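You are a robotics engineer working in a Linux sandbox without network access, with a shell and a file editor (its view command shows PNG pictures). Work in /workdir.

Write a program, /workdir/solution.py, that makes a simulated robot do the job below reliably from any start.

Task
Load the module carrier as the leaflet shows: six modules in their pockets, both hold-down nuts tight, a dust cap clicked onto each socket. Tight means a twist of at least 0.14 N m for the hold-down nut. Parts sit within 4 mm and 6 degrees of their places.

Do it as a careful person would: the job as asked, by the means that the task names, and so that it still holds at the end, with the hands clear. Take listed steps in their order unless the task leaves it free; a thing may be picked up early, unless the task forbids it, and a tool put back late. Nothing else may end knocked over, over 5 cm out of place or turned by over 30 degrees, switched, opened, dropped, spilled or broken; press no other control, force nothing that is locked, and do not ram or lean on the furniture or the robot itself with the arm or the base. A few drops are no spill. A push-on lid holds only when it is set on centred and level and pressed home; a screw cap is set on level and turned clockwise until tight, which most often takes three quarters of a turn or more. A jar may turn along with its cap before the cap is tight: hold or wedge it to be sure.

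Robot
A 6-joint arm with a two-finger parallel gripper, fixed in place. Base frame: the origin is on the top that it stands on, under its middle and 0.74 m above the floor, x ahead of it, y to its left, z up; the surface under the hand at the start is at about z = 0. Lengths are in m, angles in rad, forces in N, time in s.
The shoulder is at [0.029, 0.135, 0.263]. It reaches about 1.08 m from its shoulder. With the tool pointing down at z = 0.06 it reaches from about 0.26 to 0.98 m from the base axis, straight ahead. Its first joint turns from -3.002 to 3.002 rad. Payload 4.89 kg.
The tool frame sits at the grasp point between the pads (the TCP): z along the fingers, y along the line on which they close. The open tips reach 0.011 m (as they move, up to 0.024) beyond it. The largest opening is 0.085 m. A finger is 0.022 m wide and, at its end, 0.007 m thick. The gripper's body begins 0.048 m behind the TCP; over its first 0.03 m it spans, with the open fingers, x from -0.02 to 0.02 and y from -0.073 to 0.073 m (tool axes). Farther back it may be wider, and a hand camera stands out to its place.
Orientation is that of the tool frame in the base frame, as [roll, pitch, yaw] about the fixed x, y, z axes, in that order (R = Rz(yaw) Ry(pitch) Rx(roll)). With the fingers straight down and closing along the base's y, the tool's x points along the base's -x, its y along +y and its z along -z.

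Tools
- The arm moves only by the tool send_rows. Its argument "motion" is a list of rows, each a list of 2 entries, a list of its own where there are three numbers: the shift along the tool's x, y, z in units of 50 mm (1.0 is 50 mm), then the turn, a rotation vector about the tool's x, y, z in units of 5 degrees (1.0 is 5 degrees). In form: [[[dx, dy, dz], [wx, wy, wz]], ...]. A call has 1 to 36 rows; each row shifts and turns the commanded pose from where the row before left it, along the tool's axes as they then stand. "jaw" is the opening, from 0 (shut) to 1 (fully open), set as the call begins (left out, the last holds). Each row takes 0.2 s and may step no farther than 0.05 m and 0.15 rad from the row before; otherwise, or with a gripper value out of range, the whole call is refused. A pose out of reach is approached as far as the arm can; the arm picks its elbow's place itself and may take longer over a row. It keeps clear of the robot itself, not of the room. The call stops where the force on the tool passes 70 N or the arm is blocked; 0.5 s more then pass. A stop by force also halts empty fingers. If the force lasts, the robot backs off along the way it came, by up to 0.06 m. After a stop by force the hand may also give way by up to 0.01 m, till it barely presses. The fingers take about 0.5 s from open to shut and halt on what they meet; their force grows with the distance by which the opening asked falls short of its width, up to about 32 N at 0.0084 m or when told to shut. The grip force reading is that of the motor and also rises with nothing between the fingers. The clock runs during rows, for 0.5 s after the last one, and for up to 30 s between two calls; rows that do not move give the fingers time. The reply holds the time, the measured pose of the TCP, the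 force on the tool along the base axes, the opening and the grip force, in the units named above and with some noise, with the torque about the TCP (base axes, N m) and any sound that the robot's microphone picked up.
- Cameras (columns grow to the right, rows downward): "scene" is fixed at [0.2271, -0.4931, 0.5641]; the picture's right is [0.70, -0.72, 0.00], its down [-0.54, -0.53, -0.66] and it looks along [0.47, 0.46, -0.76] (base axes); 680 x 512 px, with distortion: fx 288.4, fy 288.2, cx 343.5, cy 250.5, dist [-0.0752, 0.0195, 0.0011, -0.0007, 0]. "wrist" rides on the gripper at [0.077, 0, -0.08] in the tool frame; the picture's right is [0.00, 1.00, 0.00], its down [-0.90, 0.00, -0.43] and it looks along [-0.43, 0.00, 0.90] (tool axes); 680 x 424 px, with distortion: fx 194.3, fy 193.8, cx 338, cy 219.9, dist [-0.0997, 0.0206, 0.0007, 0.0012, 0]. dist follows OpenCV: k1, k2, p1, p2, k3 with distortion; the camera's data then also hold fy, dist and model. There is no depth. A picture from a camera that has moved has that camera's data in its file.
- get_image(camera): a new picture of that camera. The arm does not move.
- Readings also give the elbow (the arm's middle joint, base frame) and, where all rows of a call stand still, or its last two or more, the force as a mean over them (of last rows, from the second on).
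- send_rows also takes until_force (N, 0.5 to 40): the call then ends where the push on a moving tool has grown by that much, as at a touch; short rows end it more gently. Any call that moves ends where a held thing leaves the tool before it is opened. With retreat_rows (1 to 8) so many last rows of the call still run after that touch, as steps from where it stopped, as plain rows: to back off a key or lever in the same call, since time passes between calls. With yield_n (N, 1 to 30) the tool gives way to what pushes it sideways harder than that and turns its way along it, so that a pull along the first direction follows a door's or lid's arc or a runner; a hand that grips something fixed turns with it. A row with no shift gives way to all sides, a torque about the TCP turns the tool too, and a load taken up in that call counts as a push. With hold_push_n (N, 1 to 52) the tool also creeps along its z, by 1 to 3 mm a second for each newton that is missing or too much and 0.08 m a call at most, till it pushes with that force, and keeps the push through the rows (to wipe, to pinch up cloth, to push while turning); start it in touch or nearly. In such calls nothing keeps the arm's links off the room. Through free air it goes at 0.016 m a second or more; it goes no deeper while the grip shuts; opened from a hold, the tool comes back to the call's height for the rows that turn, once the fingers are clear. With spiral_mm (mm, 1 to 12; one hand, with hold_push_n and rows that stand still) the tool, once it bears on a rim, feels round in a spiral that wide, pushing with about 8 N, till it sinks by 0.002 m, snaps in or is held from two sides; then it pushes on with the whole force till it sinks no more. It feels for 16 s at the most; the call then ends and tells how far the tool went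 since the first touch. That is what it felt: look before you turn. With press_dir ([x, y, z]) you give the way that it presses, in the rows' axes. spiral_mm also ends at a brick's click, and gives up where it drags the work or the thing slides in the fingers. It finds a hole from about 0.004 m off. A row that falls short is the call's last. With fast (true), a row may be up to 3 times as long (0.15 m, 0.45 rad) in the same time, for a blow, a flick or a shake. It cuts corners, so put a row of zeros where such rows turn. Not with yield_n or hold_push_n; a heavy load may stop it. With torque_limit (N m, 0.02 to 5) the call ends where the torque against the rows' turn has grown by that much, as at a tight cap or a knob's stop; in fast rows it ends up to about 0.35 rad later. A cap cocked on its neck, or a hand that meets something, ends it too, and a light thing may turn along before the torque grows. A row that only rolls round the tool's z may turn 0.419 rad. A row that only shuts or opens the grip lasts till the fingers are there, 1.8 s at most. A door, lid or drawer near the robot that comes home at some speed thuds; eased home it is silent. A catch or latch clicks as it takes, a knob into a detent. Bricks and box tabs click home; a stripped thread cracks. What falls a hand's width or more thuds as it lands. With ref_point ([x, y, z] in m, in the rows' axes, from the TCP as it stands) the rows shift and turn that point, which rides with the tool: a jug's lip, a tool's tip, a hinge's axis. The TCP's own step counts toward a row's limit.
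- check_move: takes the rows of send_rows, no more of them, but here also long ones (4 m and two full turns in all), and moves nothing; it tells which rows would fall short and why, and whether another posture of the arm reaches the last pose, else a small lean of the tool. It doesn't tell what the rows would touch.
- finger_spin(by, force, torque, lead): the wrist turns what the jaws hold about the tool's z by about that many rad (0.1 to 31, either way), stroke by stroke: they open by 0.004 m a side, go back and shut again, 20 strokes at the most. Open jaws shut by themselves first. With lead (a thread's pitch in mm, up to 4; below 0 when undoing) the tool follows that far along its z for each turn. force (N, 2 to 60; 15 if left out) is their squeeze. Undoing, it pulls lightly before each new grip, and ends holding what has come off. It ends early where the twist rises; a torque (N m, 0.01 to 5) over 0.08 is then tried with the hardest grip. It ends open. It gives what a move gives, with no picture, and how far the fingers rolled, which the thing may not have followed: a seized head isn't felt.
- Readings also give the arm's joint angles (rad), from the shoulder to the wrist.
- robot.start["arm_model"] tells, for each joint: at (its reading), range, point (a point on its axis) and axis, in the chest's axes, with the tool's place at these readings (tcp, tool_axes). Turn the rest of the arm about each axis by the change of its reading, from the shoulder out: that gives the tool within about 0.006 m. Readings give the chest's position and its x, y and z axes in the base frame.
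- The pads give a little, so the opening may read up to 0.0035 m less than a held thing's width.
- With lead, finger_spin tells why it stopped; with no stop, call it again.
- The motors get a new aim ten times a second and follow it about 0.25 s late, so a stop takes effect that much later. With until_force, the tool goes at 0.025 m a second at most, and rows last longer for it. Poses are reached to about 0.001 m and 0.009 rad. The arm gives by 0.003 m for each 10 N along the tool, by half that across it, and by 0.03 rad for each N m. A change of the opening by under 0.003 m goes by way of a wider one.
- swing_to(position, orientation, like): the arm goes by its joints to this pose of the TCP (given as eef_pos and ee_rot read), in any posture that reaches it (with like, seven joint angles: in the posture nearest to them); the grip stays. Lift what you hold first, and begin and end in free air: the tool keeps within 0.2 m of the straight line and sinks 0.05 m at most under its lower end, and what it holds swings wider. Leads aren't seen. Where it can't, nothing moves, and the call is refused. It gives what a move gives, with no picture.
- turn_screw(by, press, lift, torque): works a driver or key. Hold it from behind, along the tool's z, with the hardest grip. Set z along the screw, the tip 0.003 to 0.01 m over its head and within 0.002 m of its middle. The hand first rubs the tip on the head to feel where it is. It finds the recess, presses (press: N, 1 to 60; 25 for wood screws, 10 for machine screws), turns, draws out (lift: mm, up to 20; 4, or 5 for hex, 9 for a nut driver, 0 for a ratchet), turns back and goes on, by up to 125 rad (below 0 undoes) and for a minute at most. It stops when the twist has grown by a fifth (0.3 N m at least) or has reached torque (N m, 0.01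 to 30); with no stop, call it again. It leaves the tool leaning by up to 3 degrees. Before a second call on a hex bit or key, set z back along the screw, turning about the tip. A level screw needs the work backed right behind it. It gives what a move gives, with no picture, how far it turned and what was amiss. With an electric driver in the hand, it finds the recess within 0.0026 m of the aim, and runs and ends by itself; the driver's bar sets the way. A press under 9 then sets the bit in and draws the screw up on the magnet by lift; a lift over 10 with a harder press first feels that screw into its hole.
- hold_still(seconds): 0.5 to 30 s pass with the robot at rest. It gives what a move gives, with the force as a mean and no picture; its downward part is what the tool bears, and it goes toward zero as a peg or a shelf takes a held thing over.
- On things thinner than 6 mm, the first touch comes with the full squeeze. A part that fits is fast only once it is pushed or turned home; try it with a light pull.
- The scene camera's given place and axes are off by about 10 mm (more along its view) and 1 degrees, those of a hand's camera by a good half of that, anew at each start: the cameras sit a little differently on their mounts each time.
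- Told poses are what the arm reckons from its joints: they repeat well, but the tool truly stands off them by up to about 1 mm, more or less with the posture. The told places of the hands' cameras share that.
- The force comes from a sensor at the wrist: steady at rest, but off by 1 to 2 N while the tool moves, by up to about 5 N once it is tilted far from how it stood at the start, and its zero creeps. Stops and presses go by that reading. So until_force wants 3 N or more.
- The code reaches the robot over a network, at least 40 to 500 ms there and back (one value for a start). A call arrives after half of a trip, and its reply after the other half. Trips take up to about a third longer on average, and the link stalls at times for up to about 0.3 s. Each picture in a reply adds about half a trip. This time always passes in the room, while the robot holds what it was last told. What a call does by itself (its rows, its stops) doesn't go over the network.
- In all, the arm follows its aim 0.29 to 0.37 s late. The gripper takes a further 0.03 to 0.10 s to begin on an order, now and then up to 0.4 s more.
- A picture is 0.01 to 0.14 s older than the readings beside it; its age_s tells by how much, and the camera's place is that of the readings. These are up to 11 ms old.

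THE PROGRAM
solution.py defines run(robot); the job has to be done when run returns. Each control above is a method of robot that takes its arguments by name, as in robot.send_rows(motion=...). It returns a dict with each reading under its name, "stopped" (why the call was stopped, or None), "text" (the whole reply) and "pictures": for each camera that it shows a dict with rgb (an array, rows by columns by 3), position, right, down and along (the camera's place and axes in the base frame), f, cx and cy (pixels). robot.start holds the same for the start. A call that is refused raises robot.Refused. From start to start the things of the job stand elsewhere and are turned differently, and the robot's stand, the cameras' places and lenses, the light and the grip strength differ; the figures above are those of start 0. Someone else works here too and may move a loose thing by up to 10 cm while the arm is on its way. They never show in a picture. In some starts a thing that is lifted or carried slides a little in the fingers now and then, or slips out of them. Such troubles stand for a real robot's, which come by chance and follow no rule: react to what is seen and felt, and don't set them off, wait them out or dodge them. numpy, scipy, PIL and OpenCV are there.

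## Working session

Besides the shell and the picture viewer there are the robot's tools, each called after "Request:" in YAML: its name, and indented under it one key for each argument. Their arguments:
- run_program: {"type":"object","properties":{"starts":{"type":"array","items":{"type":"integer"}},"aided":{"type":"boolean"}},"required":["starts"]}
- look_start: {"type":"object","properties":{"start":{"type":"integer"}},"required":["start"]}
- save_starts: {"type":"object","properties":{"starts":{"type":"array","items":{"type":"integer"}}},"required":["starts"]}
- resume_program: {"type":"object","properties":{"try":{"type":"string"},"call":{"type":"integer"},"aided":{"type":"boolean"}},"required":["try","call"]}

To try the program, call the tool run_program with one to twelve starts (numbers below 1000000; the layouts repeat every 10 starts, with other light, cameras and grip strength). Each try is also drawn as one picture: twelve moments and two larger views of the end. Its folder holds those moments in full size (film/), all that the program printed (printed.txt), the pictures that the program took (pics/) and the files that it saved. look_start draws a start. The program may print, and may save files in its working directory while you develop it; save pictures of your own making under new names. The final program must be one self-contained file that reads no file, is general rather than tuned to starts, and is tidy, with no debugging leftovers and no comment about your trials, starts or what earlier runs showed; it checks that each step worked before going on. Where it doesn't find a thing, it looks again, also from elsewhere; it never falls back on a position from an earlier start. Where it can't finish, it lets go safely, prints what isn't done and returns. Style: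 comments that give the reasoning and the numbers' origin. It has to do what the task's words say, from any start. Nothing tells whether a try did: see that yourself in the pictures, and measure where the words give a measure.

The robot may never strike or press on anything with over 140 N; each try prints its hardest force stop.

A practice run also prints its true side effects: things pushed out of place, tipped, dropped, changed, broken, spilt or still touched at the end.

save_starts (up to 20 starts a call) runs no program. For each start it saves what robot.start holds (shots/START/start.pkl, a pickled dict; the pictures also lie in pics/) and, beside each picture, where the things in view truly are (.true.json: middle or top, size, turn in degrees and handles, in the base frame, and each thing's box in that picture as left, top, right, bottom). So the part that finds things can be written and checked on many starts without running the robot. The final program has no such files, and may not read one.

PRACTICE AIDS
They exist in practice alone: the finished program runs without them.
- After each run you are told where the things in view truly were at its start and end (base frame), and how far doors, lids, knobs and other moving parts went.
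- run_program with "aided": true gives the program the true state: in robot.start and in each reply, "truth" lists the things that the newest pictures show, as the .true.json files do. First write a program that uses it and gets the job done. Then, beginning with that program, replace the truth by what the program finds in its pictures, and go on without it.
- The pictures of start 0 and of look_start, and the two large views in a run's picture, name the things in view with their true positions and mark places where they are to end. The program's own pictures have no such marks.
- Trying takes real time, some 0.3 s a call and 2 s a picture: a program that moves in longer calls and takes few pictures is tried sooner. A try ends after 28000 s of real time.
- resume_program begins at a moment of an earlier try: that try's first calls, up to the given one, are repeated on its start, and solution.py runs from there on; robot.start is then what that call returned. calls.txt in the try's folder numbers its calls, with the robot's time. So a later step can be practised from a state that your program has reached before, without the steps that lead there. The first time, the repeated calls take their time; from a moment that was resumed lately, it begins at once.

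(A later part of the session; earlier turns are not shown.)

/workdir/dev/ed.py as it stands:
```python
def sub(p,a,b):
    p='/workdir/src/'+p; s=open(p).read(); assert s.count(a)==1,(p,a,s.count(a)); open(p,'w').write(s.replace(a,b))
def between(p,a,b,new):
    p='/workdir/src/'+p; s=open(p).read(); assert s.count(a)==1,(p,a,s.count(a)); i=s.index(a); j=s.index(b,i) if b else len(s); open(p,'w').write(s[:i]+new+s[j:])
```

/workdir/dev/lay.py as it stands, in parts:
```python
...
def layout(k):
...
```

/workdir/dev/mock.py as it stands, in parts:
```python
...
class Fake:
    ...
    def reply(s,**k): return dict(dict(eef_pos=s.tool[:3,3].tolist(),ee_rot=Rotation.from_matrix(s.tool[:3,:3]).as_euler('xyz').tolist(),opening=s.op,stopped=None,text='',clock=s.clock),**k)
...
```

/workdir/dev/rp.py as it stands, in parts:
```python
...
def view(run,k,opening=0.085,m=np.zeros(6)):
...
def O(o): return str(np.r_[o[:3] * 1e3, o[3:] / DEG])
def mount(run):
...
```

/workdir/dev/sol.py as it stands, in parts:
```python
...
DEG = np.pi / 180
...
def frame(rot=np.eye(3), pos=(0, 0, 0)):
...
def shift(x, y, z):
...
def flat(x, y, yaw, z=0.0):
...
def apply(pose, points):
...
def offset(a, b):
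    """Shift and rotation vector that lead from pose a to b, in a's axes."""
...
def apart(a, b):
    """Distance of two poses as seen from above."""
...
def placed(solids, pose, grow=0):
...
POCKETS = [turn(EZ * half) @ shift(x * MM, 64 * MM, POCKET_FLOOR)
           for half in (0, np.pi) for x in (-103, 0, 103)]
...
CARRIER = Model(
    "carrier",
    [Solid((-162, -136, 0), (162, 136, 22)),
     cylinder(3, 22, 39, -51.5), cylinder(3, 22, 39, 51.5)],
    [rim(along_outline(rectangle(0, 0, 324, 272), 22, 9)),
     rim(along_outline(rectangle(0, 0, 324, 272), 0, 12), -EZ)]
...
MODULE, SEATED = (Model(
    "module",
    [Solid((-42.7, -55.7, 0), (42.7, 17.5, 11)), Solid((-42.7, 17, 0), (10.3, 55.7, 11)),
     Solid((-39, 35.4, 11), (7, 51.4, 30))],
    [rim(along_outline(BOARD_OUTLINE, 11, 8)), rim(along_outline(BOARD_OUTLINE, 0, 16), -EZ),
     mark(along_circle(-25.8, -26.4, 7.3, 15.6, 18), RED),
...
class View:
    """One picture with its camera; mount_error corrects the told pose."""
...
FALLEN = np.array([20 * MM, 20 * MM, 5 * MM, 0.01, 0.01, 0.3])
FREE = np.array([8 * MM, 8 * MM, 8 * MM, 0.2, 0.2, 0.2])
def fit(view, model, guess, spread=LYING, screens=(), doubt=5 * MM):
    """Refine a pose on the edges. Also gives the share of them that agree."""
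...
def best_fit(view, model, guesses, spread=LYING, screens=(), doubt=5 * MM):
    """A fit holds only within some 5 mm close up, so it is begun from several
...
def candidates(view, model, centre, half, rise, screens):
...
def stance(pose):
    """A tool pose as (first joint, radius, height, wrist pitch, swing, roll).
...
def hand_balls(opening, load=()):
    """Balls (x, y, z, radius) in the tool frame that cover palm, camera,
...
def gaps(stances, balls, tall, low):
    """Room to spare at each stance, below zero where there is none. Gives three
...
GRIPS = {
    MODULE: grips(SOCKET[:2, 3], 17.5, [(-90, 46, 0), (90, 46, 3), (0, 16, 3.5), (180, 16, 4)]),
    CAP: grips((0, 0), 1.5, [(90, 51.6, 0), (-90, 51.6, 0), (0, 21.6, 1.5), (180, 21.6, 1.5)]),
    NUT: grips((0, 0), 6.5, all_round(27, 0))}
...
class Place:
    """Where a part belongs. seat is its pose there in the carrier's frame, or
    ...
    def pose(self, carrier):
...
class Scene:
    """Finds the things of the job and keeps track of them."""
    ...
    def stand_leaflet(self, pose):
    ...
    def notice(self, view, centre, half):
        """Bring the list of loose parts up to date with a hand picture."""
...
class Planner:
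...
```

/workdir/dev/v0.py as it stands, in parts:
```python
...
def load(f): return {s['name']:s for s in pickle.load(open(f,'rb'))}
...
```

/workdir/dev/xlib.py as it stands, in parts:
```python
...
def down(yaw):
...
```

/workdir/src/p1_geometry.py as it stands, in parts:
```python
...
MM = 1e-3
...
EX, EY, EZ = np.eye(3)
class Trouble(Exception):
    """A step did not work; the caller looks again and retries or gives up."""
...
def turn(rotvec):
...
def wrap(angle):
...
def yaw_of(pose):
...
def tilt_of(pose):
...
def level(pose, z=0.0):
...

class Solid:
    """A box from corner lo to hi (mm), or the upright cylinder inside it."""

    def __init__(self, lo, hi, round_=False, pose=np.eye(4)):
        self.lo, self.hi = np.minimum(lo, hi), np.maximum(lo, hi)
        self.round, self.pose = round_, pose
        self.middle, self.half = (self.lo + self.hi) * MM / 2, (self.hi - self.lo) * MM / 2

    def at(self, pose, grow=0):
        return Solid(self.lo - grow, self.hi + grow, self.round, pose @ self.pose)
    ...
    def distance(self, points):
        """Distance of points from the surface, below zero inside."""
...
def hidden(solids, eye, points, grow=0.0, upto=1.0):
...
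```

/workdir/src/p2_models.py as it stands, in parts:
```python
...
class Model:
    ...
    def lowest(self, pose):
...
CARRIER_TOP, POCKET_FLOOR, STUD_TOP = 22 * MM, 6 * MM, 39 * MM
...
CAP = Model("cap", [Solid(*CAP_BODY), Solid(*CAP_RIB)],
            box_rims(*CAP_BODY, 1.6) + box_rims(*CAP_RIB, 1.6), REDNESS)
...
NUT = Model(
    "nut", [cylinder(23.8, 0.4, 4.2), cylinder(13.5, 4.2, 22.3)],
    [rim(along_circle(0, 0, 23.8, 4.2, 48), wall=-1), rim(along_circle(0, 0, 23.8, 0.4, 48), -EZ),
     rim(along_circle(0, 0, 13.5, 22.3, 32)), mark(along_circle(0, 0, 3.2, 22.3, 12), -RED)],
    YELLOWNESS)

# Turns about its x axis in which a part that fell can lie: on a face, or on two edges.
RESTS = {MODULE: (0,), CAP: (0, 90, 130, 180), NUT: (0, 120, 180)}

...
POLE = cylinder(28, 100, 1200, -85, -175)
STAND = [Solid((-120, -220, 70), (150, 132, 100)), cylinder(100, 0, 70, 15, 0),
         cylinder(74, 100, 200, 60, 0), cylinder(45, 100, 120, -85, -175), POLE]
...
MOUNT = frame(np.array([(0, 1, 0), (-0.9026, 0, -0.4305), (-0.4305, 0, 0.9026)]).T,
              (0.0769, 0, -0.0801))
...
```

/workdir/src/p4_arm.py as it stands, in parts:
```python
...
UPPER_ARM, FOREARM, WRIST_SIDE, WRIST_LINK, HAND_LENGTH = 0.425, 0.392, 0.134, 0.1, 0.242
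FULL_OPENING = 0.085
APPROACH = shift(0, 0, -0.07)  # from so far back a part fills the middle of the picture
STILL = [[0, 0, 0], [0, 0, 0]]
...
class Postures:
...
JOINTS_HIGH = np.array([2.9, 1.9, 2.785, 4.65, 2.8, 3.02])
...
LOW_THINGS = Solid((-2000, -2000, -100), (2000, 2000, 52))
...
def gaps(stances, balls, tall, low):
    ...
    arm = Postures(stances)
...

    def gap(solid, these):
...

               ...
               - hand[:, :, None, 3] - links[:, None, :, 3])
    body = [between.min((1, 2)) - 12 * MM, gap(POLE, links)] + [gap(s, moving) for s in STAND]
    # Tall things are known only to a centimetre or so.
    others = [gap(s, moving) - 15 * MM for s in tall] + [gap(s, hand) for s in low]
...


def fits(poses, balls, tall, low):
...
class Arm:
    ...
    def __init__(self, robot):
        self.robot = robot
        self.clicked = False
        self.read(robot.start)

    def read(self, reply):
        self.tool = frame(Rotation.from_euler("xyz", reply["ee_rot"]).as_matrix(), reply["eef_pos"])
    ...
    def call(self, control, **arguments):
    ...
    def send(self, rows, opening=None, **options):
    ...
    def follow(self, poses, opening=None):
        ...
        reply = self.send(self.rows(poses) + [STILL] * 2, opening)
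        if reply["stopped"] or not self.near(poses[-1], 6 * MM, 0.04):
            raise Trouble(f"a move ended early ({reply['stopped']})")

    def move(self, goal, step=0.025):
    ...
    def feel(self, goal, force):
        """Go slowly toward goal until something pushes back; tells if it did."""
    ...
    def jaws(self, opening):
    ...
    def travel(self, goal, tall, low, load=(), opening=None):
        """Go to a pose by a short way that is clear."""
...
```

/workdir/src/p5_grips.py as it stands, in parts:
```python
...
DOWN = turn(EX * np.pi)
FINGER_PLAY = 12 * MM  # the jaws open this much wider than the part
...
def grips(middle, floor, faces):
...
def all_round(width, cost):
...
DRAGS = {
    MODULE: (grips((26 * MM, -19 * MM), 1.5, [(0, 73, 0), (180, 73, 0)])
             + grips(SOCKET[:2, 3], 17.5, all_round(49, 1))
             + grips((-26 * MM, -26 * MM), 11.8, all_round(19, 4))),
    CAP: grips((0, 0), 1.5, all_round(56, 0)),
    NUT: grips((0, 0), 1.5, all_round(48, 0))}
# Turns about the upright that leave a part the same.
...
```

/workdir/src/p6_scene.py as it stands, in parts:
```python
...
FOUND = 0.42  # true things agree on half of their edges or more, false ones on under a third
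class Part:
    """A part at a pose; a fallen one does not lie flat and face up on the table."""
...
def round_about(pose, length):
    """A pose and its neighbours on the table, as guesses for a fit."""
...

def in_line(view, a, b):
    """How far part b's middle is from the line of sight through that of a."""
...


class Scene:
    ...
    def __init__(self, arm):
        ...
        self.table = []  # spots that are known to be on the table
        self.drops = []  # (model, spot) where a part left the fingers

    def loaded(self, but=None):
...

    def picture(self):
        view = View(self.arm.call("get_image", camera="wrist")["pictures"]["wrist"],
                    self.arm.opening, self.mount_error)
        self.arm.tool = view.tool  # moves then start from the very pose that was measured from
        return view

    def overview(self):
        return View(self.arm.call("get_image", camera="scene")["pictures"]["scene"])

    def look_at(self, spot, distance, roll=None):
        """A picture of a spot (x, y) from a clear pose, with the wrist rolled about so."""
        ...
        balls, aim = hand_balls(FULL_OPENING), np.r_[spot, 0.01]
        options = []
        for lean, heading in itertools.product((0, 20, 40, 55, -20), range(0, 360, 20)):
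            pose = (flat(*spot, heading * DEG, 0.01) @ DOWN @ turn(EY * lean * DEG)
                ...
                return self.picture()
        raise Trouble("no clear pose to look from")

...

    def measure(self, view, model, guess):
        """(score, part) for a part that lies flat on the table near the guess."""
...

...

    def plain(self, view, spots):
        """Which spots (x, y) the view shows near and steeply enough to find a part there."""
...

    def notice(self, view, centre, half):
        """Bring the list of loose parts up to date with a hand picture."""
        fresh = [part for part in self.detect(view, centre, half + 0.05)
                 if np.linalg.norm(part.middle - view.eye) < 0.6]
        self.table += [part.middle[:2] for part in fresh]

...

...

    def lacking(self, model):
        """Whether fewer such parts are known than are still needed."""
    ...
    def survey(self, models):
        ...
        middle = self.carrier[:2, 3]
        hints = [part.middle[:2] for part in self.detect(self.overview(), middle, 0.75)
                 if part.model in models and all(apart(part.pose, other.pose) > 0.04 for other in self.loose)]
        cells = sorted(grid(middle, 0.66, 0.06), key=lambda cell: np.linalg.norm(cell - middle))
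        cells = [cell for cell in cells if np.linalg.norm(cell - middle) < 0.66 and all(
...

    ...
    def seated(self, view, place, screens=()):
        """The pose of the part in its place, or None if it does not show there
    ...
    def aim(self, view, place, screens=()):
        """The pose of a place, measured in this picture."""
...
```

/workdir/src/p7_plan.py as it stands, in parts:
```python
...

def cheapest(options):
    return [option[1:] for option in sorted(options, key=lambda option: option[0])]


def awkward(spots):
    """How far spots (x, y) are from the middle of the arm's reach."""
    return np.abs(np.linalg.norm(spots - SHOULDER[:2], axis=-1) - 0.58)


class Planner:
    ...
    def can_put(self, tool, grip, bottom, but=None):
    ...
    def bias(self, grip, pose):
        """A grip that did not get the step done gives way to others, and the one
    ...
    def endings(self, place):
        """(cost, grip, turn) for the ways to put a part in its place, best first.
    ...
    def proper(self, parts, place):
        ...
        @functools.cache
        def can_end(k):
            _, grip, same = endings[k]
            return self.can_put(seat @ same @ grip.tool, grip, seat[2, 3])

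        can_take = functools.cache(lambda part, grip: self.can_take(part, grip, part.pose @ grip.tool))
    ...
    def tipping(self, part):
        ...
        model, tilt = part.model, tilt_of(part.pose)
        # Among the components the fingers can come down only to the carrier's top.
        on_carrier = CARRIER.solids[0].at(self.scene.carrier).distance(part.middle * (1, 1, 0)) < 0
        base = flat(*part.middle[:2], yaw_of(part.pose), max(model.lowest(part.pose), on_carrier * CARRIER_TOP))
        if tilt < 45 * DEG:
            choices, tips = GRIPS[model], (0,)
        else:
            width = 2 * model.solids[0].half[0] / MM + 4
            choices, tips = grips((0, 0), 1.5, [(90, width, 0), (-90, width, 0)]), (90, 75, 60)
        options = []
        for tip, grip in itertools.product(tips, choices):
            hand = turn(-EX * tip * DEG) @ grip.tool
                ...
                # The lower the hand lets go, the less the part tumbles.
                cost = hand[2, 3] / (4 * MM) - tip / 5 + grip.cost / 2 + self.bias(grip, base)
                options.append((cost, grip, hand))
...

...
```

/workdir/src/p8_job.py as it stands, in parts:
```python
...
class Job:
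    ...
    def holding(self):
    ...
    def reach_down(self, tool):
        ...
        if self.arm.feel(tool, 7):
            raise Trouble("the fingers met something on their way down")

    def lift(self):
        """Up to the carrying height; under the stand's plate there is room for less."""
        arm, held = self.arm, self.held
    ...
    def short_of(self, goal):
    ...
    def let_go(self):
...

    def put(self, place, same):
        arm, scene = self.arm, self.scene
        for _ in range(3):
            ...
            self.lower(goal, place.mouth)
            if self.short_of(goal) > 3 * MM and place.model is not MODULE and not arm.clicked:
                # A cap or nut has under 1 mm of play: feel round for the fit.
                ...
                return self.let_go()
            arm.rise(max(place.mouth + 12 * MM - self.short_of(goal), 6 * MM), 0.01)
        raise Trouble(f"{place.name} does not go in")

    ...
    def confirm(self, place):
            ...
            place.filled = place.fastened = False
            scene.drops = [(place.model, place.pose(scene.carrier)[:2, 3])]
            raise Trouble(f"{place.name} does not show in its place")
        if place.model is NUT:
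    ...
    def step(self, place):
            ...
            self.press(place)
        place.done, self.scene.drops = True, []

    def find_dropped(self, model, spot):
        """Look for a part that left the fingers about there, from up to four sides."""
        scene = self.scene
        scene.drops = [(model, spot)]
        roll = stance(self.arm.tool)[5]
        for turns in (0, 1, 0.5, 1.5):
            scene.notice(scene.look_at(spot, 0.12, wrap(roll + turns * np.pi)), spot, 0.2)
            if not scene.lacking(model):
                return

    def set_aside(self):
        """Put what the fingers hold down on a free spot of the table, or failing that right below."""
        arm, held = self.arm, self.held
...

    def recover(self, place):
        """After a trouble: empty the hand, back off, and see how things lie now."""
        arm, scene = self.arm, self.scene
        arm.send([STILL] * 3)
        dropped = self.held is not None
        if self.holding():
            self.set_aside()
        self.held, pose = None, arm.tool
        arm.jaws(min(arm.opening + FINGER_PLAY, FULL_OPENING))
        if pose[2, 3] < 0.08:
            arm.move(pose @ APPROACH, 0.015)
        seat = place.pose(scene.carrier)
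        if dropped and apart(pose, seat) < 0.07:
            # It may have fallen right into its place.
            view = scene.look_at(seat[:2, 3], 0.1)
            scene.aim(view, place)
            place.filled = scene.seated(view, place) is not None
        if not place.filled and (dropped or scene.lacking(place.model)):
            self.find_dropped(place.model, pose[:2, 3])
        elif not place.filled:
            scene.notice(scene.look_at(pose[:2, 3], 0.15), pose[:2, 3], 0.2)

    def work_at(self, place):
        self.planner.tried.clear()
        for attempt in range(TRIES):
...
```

```bash
cd /workdir/dev; cat > t28.py <<'E'
from lay import *
import sol
run=(12,48); L=layout(8)
class A:
    tool=view(run,45).tool; opening=.085
    def near(s,*a): return False
    def reaches(s,*a): print('   reaches?'); return True
sc=Scene(A()); sc.carrier=flat(.4024,-.2248,45.8*DEG); sc.stand_leaflet(L['leaflet'])
sc.places=[Place('m',MODULE,p,.016) for p in POCKETS]
v=view(run,45,.085,mount(run))
tgt=min(sc.places,key=lambda p:apart(p.pose(sc.carrier),shift(.38,-.35,0)))
for p in sc.places: p.filled=p is not tgt
sc.drops=[(MODULE,np.array([.39,-.34]))]; sc.table=list(apply(sc.carrier,CARRIER.hull)[:,:2])+[p[:2,3] for m,p in L['parts']]
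sc.notice(v,np.array([.39,-.34]),.2)
part=[p for p in sc.loose if p.model is MODULE][0]; print(O(offset(tgt.pose(sc.carrier),part.pose)))
pl=Planner(sc.arm,sc)
for g in GRIPS[MODULE]:
    tool=part.pose@g.tool; poses=[tool@shift(0,0,-b) for b in (0,.015,.04,.07)]
    low=sc.low(part.pose,part); own=placed(MODULE.solids,part.pose,-2)
    j,b,o=gaps([stance(p) for p in poses],hand_balls(g.opening),sc.tall,low+own)
    print(round(g.width*1e3),round(g.lean/DEG),'j %.2f b %.0f o %.1f'%(j.min(),b.min()*1e3,o.min()*1e3),o.min(0).argmin(),o.shape[1],end=' | ')
E
python3 t28.py
```

```text
[-0.24  8.37 13.65  8.51 -6.39  1.38]
46 0 j 0.54 b 101 o 8.0 23 24 | 46 8 j 0.62 b 99 o 8.0 23 24 | 46 -8 j 0.42 b 105 o 8.0 23 24 | 46 15 j 0.68 b 97 o 8.0 23 24 | 46 -15 j 0.32 b 108 o 8.0 23 24 | 46 22 j 0.74 b 96 o 8.0 23 24 | 46 -22 j 0.22 b 83 o 8.0 23 24 | 46 30 j 0.83 b 96 o 8.0 23 24 | 46 -30 j 0.14 b 48 o 8.0 23 24 | 46 38 j 0.93 b 96 o 8.0 23 24 | 46 45 j 1.01 b 96 o 8.0 23 24 | 46 52 j 1.02 b 97 o 8.0 23 24 | 46 60 j 0.90 b 96 o 8.0 23 24 | 46 0 j 0.14 b 95 o 8.0 23 24 | 46 8 j 0.17 b 98 o 8.0 23 24 | 46 -8 j 0.10 b 92 o 8.0 23 24 | 46 15 j 0.20 b 102 o 8.0 23 24 | 46 -15 j 0.07 b 91 o 8.0 23 24 | 46 22 j 0.22 b 83 o 8.0 23 24 | 46 -22 j 0.04 b 89 o 8.0 23 24 | 46 30 j 0.14 b 48 o 8.0 23 24 | 46 -30 j 0.01 b 89 o 8.0 23 24 | 46 38 j 0.08 b 13 o 8.0 23 24 | 46 45 j 0.08 b -18 o 8.0 23 24 | 46 52 j -0.20 b -50 o 8.0 23 24 | 46 60 j -0.46 b -59 o 4.4 4 24 | 16 0 j 0.55 b 113 o 8.0 23 24 | 16 8 j 0.55 b 93 o 8.0 23 24 | 16 -8 j 0.55 b 120 o 8.0 23 24 | 16 15 j 0.57 b 74 o 8.0 23 24 | 16 -15 j 0.56 b 111 o 8.0 23 24 | 16 22 j 0.59 b 57 o 8.0 23 24 | 16 -22 j 0.57 b 102 o 8.0 23 24 | 16 30 j 0.58 b 38 o 8.0 23 24 | 16 -30 j 0.60 b 93 o 8.0 23 24 | 16 38 j 0.44 b 21 o 8.0 23 24 | 16 45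 j 0.32 b 7 o 8.0 23 24 | 16 52 j 0.20 b -6 o 8.0 23 24 | 16 60 j 0.07 b -21 o 2.0 18 24 | 16 0 j 0.55 b 103 o 8.0 23 24 | 16 8 j 0.55 b 120 o 8.0 23 24 | 16 -8 j 0.55 b 85 o 8.0 23 24 | 16 15 j 0.56 b 111 o 8.0 23 24 | 16 -15 j 0.57 b 70 o 8.0 23 24 | 16 22 j 0.57 b 102 o 8.0 23 24 | 16 -22 j 0.59 b 55 o 8.0 23 24 | 16 30 j 0.60 b 93 o 8.0 23 24 | 16 -30 j 0.58 b 38 o 8.0 23 24 | 16 38 j 0.64 b 84 o 8.0 23 24 | 16 45 j 0.61 b 78 o 8.0 23 24 | 16 52 j 0.54 b 75 o 8.0 23 24 | 16 60 j 0.47 b 78 o 8.0 23 24 | 
```

```bash
cd /workdir; grep -n "lower short\|take held" runs/012_start40/log.txt | cut -c1-110 | head -14; sed -n '55,64p' runs/012_start40/calls.txt | tr '\n' ';'; echo; sed -n '55,64p' runs/012_start41/calls.txt | tr '\n' ';'; echo; for s in 40 41 42 43 44 45 46 47 48 49; do grep -h "calibrate \[" runs/012_start$s/log.txt | cut -c1-80; grep "take held" runs/012_start$s/log.txt | sed 's/.*\[\(.*\)\] .*/\1/' | awk '{printf "%s ",$3} END{print ""}'; done; cat runs/012_start40/pics/0{60,62}_wrist.json 2>/dev/null | cut -c1-80
```

```text
18: 31  128 p15 take held-nominal [-0.3 -1.6  1.7 -0.2 -0.1  0.2] 0.92 op 0.0459 
24: 37  137 p17 lower short 1.7 xy [ 0.  -0.3  1.7  0.3 -0.1 -0.1] 
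31: 47  160 p20 take held-nominal [-0.1 -1.4  1.7 -0.1  0.1  0.4] 0.83 op 0.0459 
37: 53  174 p22 lower short 1.4 xy [ 0.3 -0.1  1.4  0.2 -0.1 -0. ] 
44: 63  194 p25 take held-nominal [-0.5 -1.1  2.1 -0.1  0.2  0.1] 0.85 op 0.0459 
50: 69  205 p27 lower short 2.6 xy [-0.6 -0.6  2.6 -0.2 -0.1 -0.3] 
57: 79  228 p30 take held-nominal [-0.1 -0.2  2.1 -0.2 -0.1  0.4] 0.85 op 0.0459 
63: 85  238 p32 lower short 2.1 xy [-0.2  0.   2.1  0.2  0.   0.1] 
70: 96  264 p35 take held-nominal [-0.3 -0.5  2.5  0.   0.3  0.3] 0.88 op 0.0459 
76:103  281 p37 lower short 1.6 xy [ 0.3  0.   1.6  0.1 -0.1  0.1] 
83:113  302 p40 take held-nominal [-0.4 -0.6 -0.1 -0.  -0.2 -0. ] 0.57 op 0.0459 
89:119  313 p42 lower short 1.0 xy [ 0.5 -0.8  1.  -0.2 -0.2  0.3] 
104:131  335 p46 take held-nominal [-0.4 -0.4  1.9 -0.3  0.  -0. ] 0.77 op 0.0263 
110:138  353 p48 lower short 2.7 xy [ 0.1 -0.1  2.7 -0.2  0.1 -0.1] 
55 177.6 s send_rows;56 177.9 s get_image;57 182.7 s send_rows;58 183.0 s get_image;59 186.2 s send_rows;60 189.3 s send_rows;61 191.4 s send_rows;62 191.7 s get_image;63 194.3 s send_rows;64 197.7 s send_rows;
55 160.8 s send_rows;56 164.8 s send_rows;57 164.8 s get_image;58 166.7 s send_rows;59 166.8 s get_image;60 168.3 s send_rows;61 170.4 s send_rows;62 171.6 s send_rows;63 173.7 s send_rows;64 173.8 s get_image;
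 15   36 p8 calibrate [  4.5   3.3 -16.5 -10.3  -2.   -6.3] (0.5544 -0.0348 0.00
1.7 1.7 2.1 2.1 2.5 -0.1 1.9 2.2 2.5 1.7 2. 1.9 1.2 1.5 2.1 
 16   39 p8 calibrate [ 3.   1.1 -7.   5.  -5.1 -0.1] (0.5373 -0.0498 0.0000 y13
-0.4 -0.3 0. -0.2 -0.6 -0.1 0.8 -0.1 0.2 0.6 -0.2 0.1 -0.4 0.3 
 16   39 p8 calibrate [ -0.4   2.1 -10.9  -5.4   0.9  -8.1] (0.5146 -0.1102 0.00
0.1 -0.1 -0.2 -0.3 -0.9 -2.9 -0.9 0.4 -0. 0.3 0.2 -0.2 -0.9 -0.1 
 15   39 p8 calibrate [ 2.8 -4.6 15.6  7.3 -4.7  9.5] (0.3492 -0.2949 0.0000 y-8
-0.8 -0.2 -0.4 0.1 -0.8 0.1 -0.7 0.2 0.3 -0.8 0.4 -0.4 0.1 -0.4 
 15   31 p8 calibrate [  1.3  -0.5   5.8  -9.5 -11.9   0.7] (0.4703 0.0271 0.000
0.1 -0.7 -1.1 0.4 0.1 0. 0.4 0.1 0.3 0.1 0.5 0.4 -0. 1. 
 16   37 p8 calibrate [-2.7 -6.3  3.  12.2 -6.8 -3.2] (0.3326 -0.4189 0.0000 y95
0.3 -0.5 -0.1 -0.5 -0.7 0. -0.6 0.3 -0. -1.1 0.5 0.2 -0.6 -1.9 
 15   31 p8 calibrate [ 2.4 -1.9  5.5 -3.2  7.6 -0.1] (0.6757 0.2142 0.0000 y-13
-0.3 0. 0.8 0.7 -0.7 -0.5 0.2 -0.6 -0.6 0.5 -0.5 -0.7 0.1 0.6 
 15   36 p8 calibrate [-6.6 -2.8  5.7 -1.9 -0.4 -2.1] (0.2169 -0.3525 0.0000 y3.
0.2 0.4 0.3 -0.7 0.1 
 16   43 p8 calibrate [ -4.2  -0.6 -12.3   4.5  -4.2  -1.4] (0.4015 -0.2249 0.00
-0.2 -0.5 -0.1 0.5 0.2 -8.9 
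 16   36 p8 calibrate [-7.5  3.8  2.4 -0.2 -0.   4.1] (0.3065 -0.3409 0.0000 y-8
0.4 -0.3 -0.2 0.2 -1. 0.7 0.3 0.6 0.1 -0.4 0.5 0.7 -0.2 -0.8 
{"position": [0.7611, -0.1991, 0.1176], "right": [0.7426, -0.6698, -0.0014], "do
```

Request:
save_starts:
  starts: [40,42,45]

```text
shots/40: start.pkl, pics/000_scene.true.json, pics/000_wrist.true.json
shots/42: start.pkl, pics/000_scene.true.json, pics/000_wrist.true.json
shots/45: start.pkl, pics/000_scene.true.json, pics/000_wrist.true.json
```

```bash
cd /workdir/dev; python3 - <<'E'
from rp import *
import pickle
for k in list(range(20))+[40,42,45]:
    s=pickle.load(open(f'../shots/{k}/start.pkl','rb'))
    tool=frame(Rotation.from_euler("xyz", s["ee_rot"]).as_matrix(), s["eef_pos"])
    v=View(s['pictures']['wrist']); print(k,O(offset(tool,v.tool)),s['eef_pos'])
E
```

```text
0 [-0.47 -0.11 -0.17 -0.04  0.02  0.04] [0.3885, 0.2126, 0.2538]
1 [ 0.7  -0.23 -0.29  0.11  0.05 -0.02] [0.3403, -0.3622, 0.3057]
2 [-0.1  -0.31 -0.1   0.07  0.   -0.07] [0.366, -0.305, 0.2723]
3 [ 0.4   0.38 -0.1   0.06 -0.04  0.08] [0.3329, -0.3463, 0.274]
4 [-0.45  0.43 -0.35  0.1  -0.04  0.01] [0.4563, -0.0882, 0.2815]
5 [-0.29  0.22 -0.09  0.07  0.08 -0.01] [0.2292, -0.4607, 0.2691]
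6 [ 0.01 -0.07 -0.09 -0.1   0.01 -0.05] [0.2382, 0.4476, 0.3227]
7 [ 0.67 -0.11 -0.13  0.05  0.05  0.01] [0.2159, -0.597, 0.2951]
8 [ 0.3   0.42 -0.   -0.02  0.07 -0.06] [0.5393, -0.1522, 0.3438]
9 [ 0.54  0.3  -0.16 -0.01  0.03 -0.05] [0.4502, -0.2158, 0.2422]
10 [-0.34  0.2  -0.24 -0.01  0.05  0.07] [0.5078, -0.0848, 0.3115]
11 [-0.06 -0.09  0.04  0.06  0.03 -0.  ] [0.3917, -0.3763, 0.3317]
12 [ 0.19  0.15 -0.12 -0.05  0.06 -0.04] [0.275, -0.3573, 0.3103]
13 [ 0.19  0.32 -0.5   0.13 -0.08 -0.07] [-0.1314, -0.765, 0.2515]
14 [-0.44 -0.32 -0.05  0.02  0.   -0.05] [0.5479, 0.0794, 0.2768]
15 [-0.11 -0.21 -0.01 -0.01 -0.01  0.14] [0.1563, -0.5873, 0.3011]
16 [ 0.47  0.39 -0.22 -0.07  0.02  0.04] [0.4167, -0.2281, 0.2532]
17 [-0.55  0.37 -0.15 -0.06 -0.04 -0.06] [0.1621, -0.5603, 0.3058]
18 [-0.24  0.22 -0.14  0.06 -0.03  0.05] [0.3855, -0.061, 0.2778]
19 [ 0.06 -0.61 -0.14 -0.07  0.04 -0.04] [0.4906, -0.2563, 0.2956]
40 [-1.21 -0.32  2.08 -0.04 -0.05  0.05] [0.4505, 0.2941, 0.2853]
42 [-0.52  0.13 -0.21 -0.03  0.03  0.06] [0.4579, -0.1258, 0.317]
45 [ 0.28 -0.22 -0.32  0.05 -0.01 -0.03] [-0.0465, -0.5553, 0.2874]
```

Request:
save_starts:
  starts: [41,43,44,46,47,48,49,20,21,22,24,25,28,29,31,32,34,36,37]

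```text
shots/41: start.pkl, pics/000_scene.true.json, pics/000_wrist.true.json
shots/43: start.pkl, pics/000_scene.true.json, pics/000_wrist.true.json
shots/44: start.pkl, pics/000_scene.true.json, pics/000_wrist.true.json
shots/46: start.pkl, pics/000_scene.true.json, pics/000_wrist.true.json
shots/47: start.pkl, pics/000_scene.true.json, pics/000_wrist.true.json
shots/48: start.pkl, pics/000_scene.true.json, pics/000_wrist.true.json
shots/49: start.pkl, pics/000_scene.true.json, pics/000_wrist.true.json
shots/20: start.pkl, pics/000_scene.true.json, pics/000_wrist.true.json
shots/21: start.pkl, pics/000_scene.true.json, pics/000_wrist.true.json
shots/22: start.pkl, pics/000_scene.true.json, pics/000_wrist.true.json
shots/24: start.pkl, pics/000_scene.true.json, pics/000_wrist.true.json
shots/25: start.pkl, pics/000_scene.true.json, pics/000_wrist.true.json
shots/28: start.pkl, pics/000_scene.true.json, pics/000_wrist.true.json
shots/29: start.pkl, pics/000_scene.true.json, pics/000_wrist.true.json
shots/31: start.pkl, pics/000_scene.true.json, pics/000_wrist.true.json
shots/32: start.pkl, pics/000_scene.true.json, pics/000_wrist.true.json
shots/34: start.pkl, pics/000_scene.true.json, pics/000_wrist.true.json
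shots/36: start.pkl, pics/000_scene.true.json, pics/000_wrist.true.json
shots/37: start.pkl, pics/000_scene.true.json, pics/000_wrist.true.json
```

```bash
cd /workdir/dev; python3 - <<'E'
from rp import *
import pickle
for k in [41, 43, 44, 46, 47, 48, 49, 20, 21, 22, 24, 25, 28, 29, 31, 32, 34, 36, 37,40,0,10]:
    s=pickle.load(open(f'../shots/{k}/start.pkl','rb'))
    tool=frame(Rotation.from_euler("xyz", s["ee_rot"]).as_matrix(), s["eef_pos"])
    v=View(s['pictures']['wrist']); print(k,O(offset(tool,v.tool)),round(s['pictures']['wrist']['f']),s['pictures']['wrist']['rgb'].shape[:2],s['pictures']['wrist']['age_s'] if 'age_s' in s['pictures']['wrist'] else '', np.round(np.array(s['arm_model']['tcp'])+s['chest position']-s['eef_pos'],4)*1e3 if 'chest position' in s else list(s)[:0])
s=pickle.load(open(f'../shots/40/start.pkl','rb')); print(list(s)); print(s['text'][:1500])
E
```

```text
41 [-0.1  -0.27  0.   -0.02  0.07  0.07] 194 (424, 680) 0.119 [0. 0. 0.]
43 [-0.32  0.1  -0.12 -0.12  0.06  0.05] 194 (424, 680) 0.041 [ 0.  -0.2  0. ]
44 [ 0.02  0.13 -0.08  0.07  0.02  0.06] 194 (424, 680) 0.039 [ 0.2 -0.2  0.2]
46 [-0.23 -0.21 -0.12  0.08 -0.05 -0.03] 194 (424, 680) 0.1 [ 0.1  0.2 -0.1]
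47 [ 0.51 -0.08 -0.19 -0.07  0.08  0.  ] 194 (424, 680) 0.018 [ 0.3 -0.1  0.2]
48 [-0.1  -0.4   0.09  0.07  0.1   0.06] 194 (424, 680) 0.024 [-0.2 -0.1  0.1]
49 [ 0.25  0.22 -0.05 -0.    0.04 -0.  ] 194 (424, 680) 0.017 [-0.2  0.   0. ]
20 [ 0.21  0.67  0.1  -0.04  0.15  0.02] 194 (424, 680) 0.112 [-0.2  0.2 -0.3]
21 [ 0.43  0.55 -0.07  0.04  0.02 -0.03] 194 (424, 680) 0.024 [0.  0.2 0.2]
22 [-0.16  0.1  -0.06  0.12  0.03 -0.  ] 194 (424, 680) 0.038 [0.2 0.  0.2]
24 [-0.05 -0.58  0.05  0.09 -0.04  0.01] 194 (424, 680) 0.089 [0.  0.2 0. ]
25 [ 0.23  0.45 -0.27  0.01 -0.02  0.06] 194 (424, 680) 0.037 [-0.1 -0.4  0.1]
28 [-0.44 -0.34 -0.33  0.02 -0.03  0.05] 194 (424, 680) 0.019 [0.1 0.  0.2]
29 [ 0.08 -0.47 -0.02  0.06  0.06  0.04] 194 (424, 680) 0.043 [-0.5  0.2  0. ]
31 [ 0.59 -0.07 -0.01 -0.07 -0.05 -0.03] 194 (424, 680) 0.029 [-0.3 -0.1  0.1]
32 [-0.43 -0.01 -0.23  0.13  0.05  0.08] 194 (424, 680) 0.044 [ 0.2 -0.1  0.2]
34 [ 0.16 -0.09 -0.03 -0.01 -0.1  -0.06] 194 (424, 680) 0.035 [0.3 0.  0.1]
36 [-0.31  0.24 -0.21 -0.04 -0.05 -0.03] 194 (424, 680) 0.038 [0.  0.3 0.2]
37 [-0.36  0.13 -0.07 -0.06  0.06 -0.03] 194 (424, 680) 0.021 [-0.1 -0.3  0.1]
40 [-1.21 -0.32  2.08 -0.04 -0.05  0.05] 194 (424, 680) 0.031 [0.  0.  0.2]
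0 [-0.47 -0.11 -0.17 -0.04  0.02  0.04] 194 (424, 680) 0.045 [0.1 0.  0. ]
10 [-0.34  0.2  -0.24 -0.01  0.05  0.07] 194 (424, 680) 0.017 [0.2 0.  0.1]
['stopped', 'text', 'clock', 'eef_pos', 'ee_rot', 'ft_force', 'wrist_torque', 'opening', 'finger_force', 'joint angles', 'elbow', 'chest position', 'chest axes', 'pictures', 'arm_model']
clock: 0.0
eef_pos: [0.4505, 0.2941, 0.2853]
ee_rot: [3.138, -0.002, -3.14]
ft_force: [0.0, 0.0, 0.0]
wrist_torque: [0.0, 0.0, 0.0]
opening: 0.0851
finger_force: 0.0
joint angles: [0.367, 0.03, 0.0, 1.963, 1.991, 1.567, 0.365]
elbow: [0.0689, 0.0112, 0.6879]
chest position: [0.0001, 0.0, 0.2631]
chest axes: [[1.0, 0.0, 0.0], [0.0, 1.0, 0.0], [0.0, 0.0, 1.0]]
```

```bash
cd /workdir/dev; python3 - <<'E'
from ed import *
# A, B, F: scene
sub('p6_scene.py','''        self.drops = []  # (model, spot) where a part left the fingers
''','''        self.dropped = set()  # kinds of part of which one may lie fallen
        self.differences = []  # between the tool's reading and its pose by the hand pictures
''')
between('p6_scene.py',"    def picture(self):","    def overview(self):",'''    def picture(self):
        """A hand picture. The next move starts from the very pose that it was taken
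        from; the readings show where the tool is from the camera's told place."""
        arm = self.arm
        view = View(arm.call("get_image", camera="wrist")["pictures"]["wrist"], arm.opening, self.mount_error)
        self.differences.append(offset(view.tool, arm.tool)[:3])
        arm.tool = view.tool @ shift(*np.median(self.differences, 0))
        return view

''')
between('p6_scene.py',"        for lean, heading in itertools.product((0, 20, 40, 55, -20)","        raise Trouble(\"no clear pose to look from\")",'''        for lean, heading, back in itertools.product((0, 20, 40, 55, -20), range(0, 360, 20), (0, 0.1)):
            pose = (flat(*spot, heading * DEG, 0.01) @ DOWN @ turn(EY * lean * DEG)
                    @ shift(0, 0, -distance - back))
            blocked = hidden(STAND + self.leaflet, apply(pose, MOUNT[:3, 3]), aim)
            options.append((abs(lean) / 15 + abs(stance(pose)[5] - roll) + 50 * back + 20 * blocked, pose))
        for pose, in cheapest(options):
            if fits([pose], balls, self.tall, [LOW_THINGS]) and self.arm.reaches(pose, balls):
                self.arm.travel(pose, self.tall, self.low(), opening=FULL_OPENING)
                return self.picture()
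''')
between('p7_plan.py',"def cheapest(options):","def awkward(","")
sub('p1_geometry.py','''class Solid:
''','''def cheapest(options):
    """Options (cost, ...) without their costs, the cheapest first."""
    return [option[1:] for option in sorted(options, key=lambda option: option[0])]


class Solid:
''')
between('p6_scene.py',"    def measure(self, view, model, guess):","    def plain(self, view, spots):",'''    def on_carrier(self, part):
        return CARRIER.solids[0].at(self.carrier).distance(np.r_[part.middle[:2], 0.01]) < 0

    def measure(self, view, model, guess):
        """(score, part) for a part that lies flat on the table near the guess."""
        pose, score = best_fit(view, model, round_about(guess, 4 * MM)[:5], screens=self.leaflet)
        part = Part(model, shift(*pose[:2, 3], 0) if model is NUT else level(pose))
        return 0 if self.on_carrier(part) else score, part

    def measure_fallen(self, view, model, guesses):
        """The same for a part that lies on something, or on its side or back.
        With more freedom any fit is better, so the score is marked down."""
        found = [fit(view, model, guess, FREE if model is MODULE else FALLEN, self.leaflet)
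                 for guess in guesses]
        found.sort(key=lambda result: -result[1])
        found += [fit(view, model, pose, FREE, self.leaflet, 3 * MM) for pose, _ in found[:2]]
        score, pose = max(((score - 0.1 if model.lowest(pose) > -6 * MM else 0, pose)
                           for pose, score in found), key=lambda result: result[0])
        if tilt_of(pose) < 4 * DEG and pose[2, 3] < 4 * MM:
            return self.measure(view, model, level(pose))
        return score, Part(model, pose, fallen=True)

    def detect(self, view, model, centre, half):
        """The loose parts of one kind that a picture shows within half of centre."""
        loaded = [part for part in self.loaded() if part.model is model]
        screens = self.leaflet + [solid for part in loaded for solid in placed(model.solids, part.pose)]
        known = [part for part in self.loose
                 if part.model is model and np.abs(part.middle[:2] - centre).max() < half]
        guesses = [part.pose for part in known if not part.fallen]
        options = [self.measure(view, model, guess)
                   for guess in guesses + candidates(view, model, centre, half, 0, screens)]
        if model in self.dropped:
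            lying = [part for score, part in options if score > 0.8]
            options += [self.measure_fallen(view, model, [part.pose]) for part in known if part.fallen]
            for rise in (0, 20 * MM):
                for guess in candidates(view, model, centre, half, rise, screens):
                    if np.linalg.norm(guess[:3, 3] - view.eye) < 0.45 and all(
                            in_line(view, Part(model, guess), part) > 0.4 * model.radius for part in lying):
                        options.append(self.measure_fallen(view, model, tumbled(model, guess)))
        found = []
        for score, part in sorted(options, key=lambda option: -option[0]):
            if (score > FOUND and all(np.linalg.norm(part.middle - other.middle) > 8 * MM for other in loaded)
                    and all(in_line(view, part, other) > 0.4 * model.radius for other in found)):
                found.append(part)
        return found

''')
sub('p6_scene.py','''def in_line(view, a, b):''','''def tumbled(model, guess):
    """The ways in which a part that fell may lie about a level guess."""
    if model is MODULE:
        return [guess @ turn(tilt * 10 * DEG) for tilt in (0 * EX, EX, -EX, EY, -EY)]
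    poses = []
    for rest in RESTS[model]:
        headings = 1 if rest % 180 == 0 else 2 if model is CAP else 12
        for yaw in np.arange(headings) * 2 * np.pi / headings:
            pose = guess @ turn(EZ * yaw) @ turn(EX * rest * DEG) @ shift(0, 0, -9 * MM)
            poses.append(shift(0, 0, guess[2, 3] - model.lowest(pose)) @ pose)
    return poses


def in_line(view, a, b):''')
sub('p2_models.py','''# Turns about its x axis in which a part that fell can lie: on a face, or on two edges.
RESTS = {MODULE: (0,), CAP''','''# Turns about its x axis in which a small part can come to rest: on a face, or on two edges.
RESTS = {CAP''')
sub('p6_scene.py','''        fresh = [part for part in self.detect(view, centre, half + 0.05)
''','''        fresh = [part for model in (MODULE, NUT, CAP) for part in self.detect(view, model, centre, half + 0.05)
''')
sub('p6_scene.py','''        hints = [part.middle[:2] for part in self.detect(self.overview(), middle, 0.75)
                 if part.model in models and all(apart(part.pose, other.pose) > 0.04 for other in self.loose)]
''','''        overview = self.overview()
        hints = [part.middle[:2] for model in models for part in self.detect(overview, model, middle, 0.75)
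                 if all(apart(part.pose, other.pose) > 0.04 for other in self.loose)]
''')
# C, K: plan
sub('p7_plan.py','''        def can_end(k):
            _, grip, same = endings[k]
            return self.can_put(seat @ same @ grip.tool, grip, seat[2, 3])
''','''        def can_end(k):
            _, grip, same = endings[k]
            return self.can_put(seat @ same @ grip.tool, grip, seat[2, 3], parts[0] if len(parts) == 1 else None)
''')
between('p7_plan.py',"        # Among the components the fingers can come down","        options = []\n        for tip, grip",'''        # Among the components the fingers can come down only to the carrier's top.
        floor = max(model.lowest(part.pose), CARRIER_TOP if self.scene.on_carrier(part) else 0)
        base = flat(*part.middle[:2], yaw_of(part.pose), floor)
        # Where there is no room for a grip that can tip it, it is first just moved.
        choices = [(0, grip) for grip in GRIPS[model] + DRAGS[model]]
        if tilt > 45 * DEG:
            width = 2 * model.solids[0].half[0] / MM + 4
            choices += itertools.product((90, 75, 60), grips((0, 0), 1.5, [(90, width, 0), (-90, width, 0)]))
''')
sub('p7_plan.py',"for tip, grip in itertools.product(tips, choices):","for tip, grip in choices:")
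sub('p7_plan.py',"cost = hand[2, 3] / (4 * MM) - tip / 5 + grip.cost / 2 + self.bias(grip, base)","cost = hand[2, 3] / (4 * MM) - tip / 3 + grip.cost / 2 + self.bias(grip, base)")
sub('p5_grips.py',"CAP: grips((0, 0), 1.5, all_round(56, 0)),","CAP: grips((0, 0), 1.5, all_round(56, 3)),")
sub('p5_grips.py',"NUT: grips((0, 0), 1.5, all_round(48, 0))}","NUT: grips((0, 0), 1.5, all_round(48, 3))}")
# D: arm
sub('p4_arm.py','''    body = [between.min((1, 2)) - 12 * MM, gap(POLE, links)] + [gap(s, moving) for s in STAND]
''','''    fold = (JOINTS_HIGH[2] - arm.joints[:, 2]) * FOREARM  # between the wrist and the upper arm
    body = [between.min((1, 2)) - 12 * MM, fold, gap(POLE, links)] + [gap(s, moving) for s in STAND]
''')
sub('p4_arm.py','''        self.clicked = False
        self.read(robot.start)
''','''        self.clicked = False
        self.read(robot.start)
        self.trail = [self.tool]  # the poses of the last free move, as far as it got
''')
sub('p4_arm.py','''        if reply["stopped"] or not self.near(poses[-1], 6 * MM, 0.04):
''','''        self.trail = poses[:1 + np.argmin([apart(pose, self.tool) for pose in poses])]
        if reply["stopped"] or not self.near(poses[-1], 6 * MM, 0.04):
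''')
# job
sub('p8_job.py','''            raise Trouble("the fingers met something on their way down")
''','''            raise Trouble("the fingers met something on their way down")
        if not self.arm.near(tool, 3 * MM, 0.04):
            raise Trouble("the arm fell short of the part")
''')
between('p8_job.py',"            if self.short_of(goal) > 3 * MM and place.model is not MODULE and not arm.clicked:","            arm.rise(max(place.mouth + 12",'''            if place.model is not MODULE:
                self.coax(goal, place.model)
            if self.short_of(goal) < 3 * MM or arm.clicked:
                place.filled, place.fastened = True, arm.clicked
                return self.let_go()
''')
sub('p8_job.py','''    def put(self, place, same):
''','''    def coax(self, goal, model):
        """A cap or nut has under 1 mm of play. A firmer push clicks a cap home,
        also over its chamfer; what still bears on the rim is felt round for the fit."""
        arm = self.arm
        if model is CAP:
            arm.feel(shift(0, 0, -12 * MM) @ arm.tool, 10)
        if self.short_of(goal) > 3 * MM and not arm.clicked:
            arm.send([STILL] * 3, hold_push_n=10, spiral_mm=3, press_dir=(-arm.tool[2, :3]).tolist())

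    def put(self, place, same):
''')
sub('p8_job.py',"            scene.drops = [(place.model, place.pose(scene.carrier)[:2, 3])]\n","            scene.dropped.add(place.model)\n")
sub('p8_job.py',"        place.done, self.scene.drops = True, []\n","        place.done = True\n")
between('p8_job.py',"    def find_dropped(self, model, spot):","    def set_aside(self):",'''    def find_dropped(self, model, spot):
        """Look for a part that left the fingers about there, from up to four sides."""
        scene = self.scene
        scene.dropped.add(model)
        roll = stance(self.arm.tool)[5]
        for turns in (0, 1, 0.5, 1.5):
            with contextlib.suppress(Trouble):
                scene.notice(scene.look_at(spot, 0.12, wrap(roll + turns * np.pi)), spot, 0.2)
            if not scene.lacking(model):
                return

''')
between('p8_job.py',"    def recover(self, place):","    def work_at(",'''    def recover(self, place):
        """After a trouble: empty the hand, back off, and see how things lie now."""
        arm, scene = self.arm, self.scene
        arm.send([STILL] * 3)
        dropped = self.held is not None
        if self.holding():
            self.set_aside()
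        # A move is stopped some three rows after a slip.
        self.held, spot = None, arm.trail[-4:][0][:2, 3]
        arm.jaws(min(arm.opening + FINGER_PLAY, FULL_OPENING))
        if arm.tool[2, 3] < 0.08:
            arm.move(arm.tool @ APPROACH, 0.015)
        seat = place.pose(scene.carrier)
        if dropped and apart(arm.tool, seat) < 0.1:
            # It may have fallen right into its place.
            view = scene.look_at(seat[:2, 3], 0.1)
            scene.aim(view, place)
            place.filled = scene.seated(view, place) is not None
        if not place.filled and (dropped or scene.lacking(place.model)):
            self.find_dropped(place.model, spot)
        elif not place.filled:
            scene.notice(scene.look_at(spot, 0.15), spot, 0.2)

''')
E
../dev/mk.sh; grep -n "drops" ../src/*.py; sed -n '/def put/,/# Fastening/p' ../src/p8_job.py; grep -n "def cheapest" ../src/*
```

```text
../src/p2_models.py:155:NUT_START = 6.5 * MM  # it drops onto its stud to this far above where it is tight
../src/p7_plan.py:132:        to a quarter turn, as much as the hand can; it then drops onto its base."""
    def put(self, place, same):
        arm, scene = self.arm, self.scene
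        for _ in range(3):
            goal = self.hover(place.pose(scene.carrier) @ same, place.mouth,
                              lambda view, screens: scene.aim(view, place, screens) @ same)
            arm.clicked = False
            self.lower(goal, place.mouth)
            if place.model is not MODULE:
                self.coax(goal, place.model)
            if self.short_of(goal) < 3 * MM or arm.clicked:
                place.filled, place.fastened = True, arm.clicked
                return self.let_go()
            arm.rise(max(place.mouth + 12 * MM - self.short_of(goal), 6 * MM), 0.01)
        raise Trouble(f"{place.name} does not go in")

    # Fastening
../src/p1_geometry.py:95:def cheapest(options):
```

```bash
cd /workdir; ls; wc -l src/*.py dev/*.py | tail -50; cat dev/mk.sh
```

```text
dev
pics
runs
shots
solution.py
src
start0
   334 src/p6_scene.py
   173 src/p7_plan.py
   365 src/p8_job.py
    76 dev/dbg.py
    31 dev/e1.py
    39 dev/e2.py
    45 dev/e3.py
    16 dev/e4.py
    39 dev/e5.py
    25 dev/e6.py
     4 dev/ed.py
   126 dev/fit0.py
    19 dev/fit1.py
    33 dev/lay.py
   114 dev/mock.py
    26 dev/rp.py
  1854 dev/sol.py
  1432 dev/sol_old.py
    33 dev/t1.py
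    19 dev/t10.py
    20 dev/t11.py
    15 dev/t12.py
     9 dev/t13.py
    20 dev/t14.py
    28 dev/t15.py
    18 dev/t16.py
    16 dev/t17.py
     9 dev/t18.py
    34 dev/t19.py
    17 dev/t2.py
     9 dev/t20.py
    34 dev/t21.py
    12 dev/t22.py
    13 dev/t23.py
    15 dev/t24.py
     9 dev/t25.py
    18 dev/t26.py
     6 dev/t27.py
    21 dev/t28.py
    21 dev/t3.py
    14 dev/t4.py
    24 dev/t5.py
    22 dev/t6.py
    26 dev/t7.py
    24 dev/t8.py
    38 dev/t9.py
    36 dev/v0.py
    14 dev/x1.py
    52 dev/xlib.py
  6379 total
#!/bin/bash
# mk.sh [dbg [extra]]
cd /workdir/src; cat p[0-9]*.py > /workdir/dev/sol.py; cp /workdir/dev/sol.py /workdir/solution.py
if [ -n "$1" ]; then cat /workdir/dev/dbg.py >> /workdir/solution.py; fi
if [ -n "$2" ]; then cat /workdir/dev/$2 >> /workdir/solution.py; fi
python3 -m pyflakes /workdir/dev/sol.py 2>/dev/null; python3 -c "import ast;ast.parse(open('/workdir/solution.py').read())"
```

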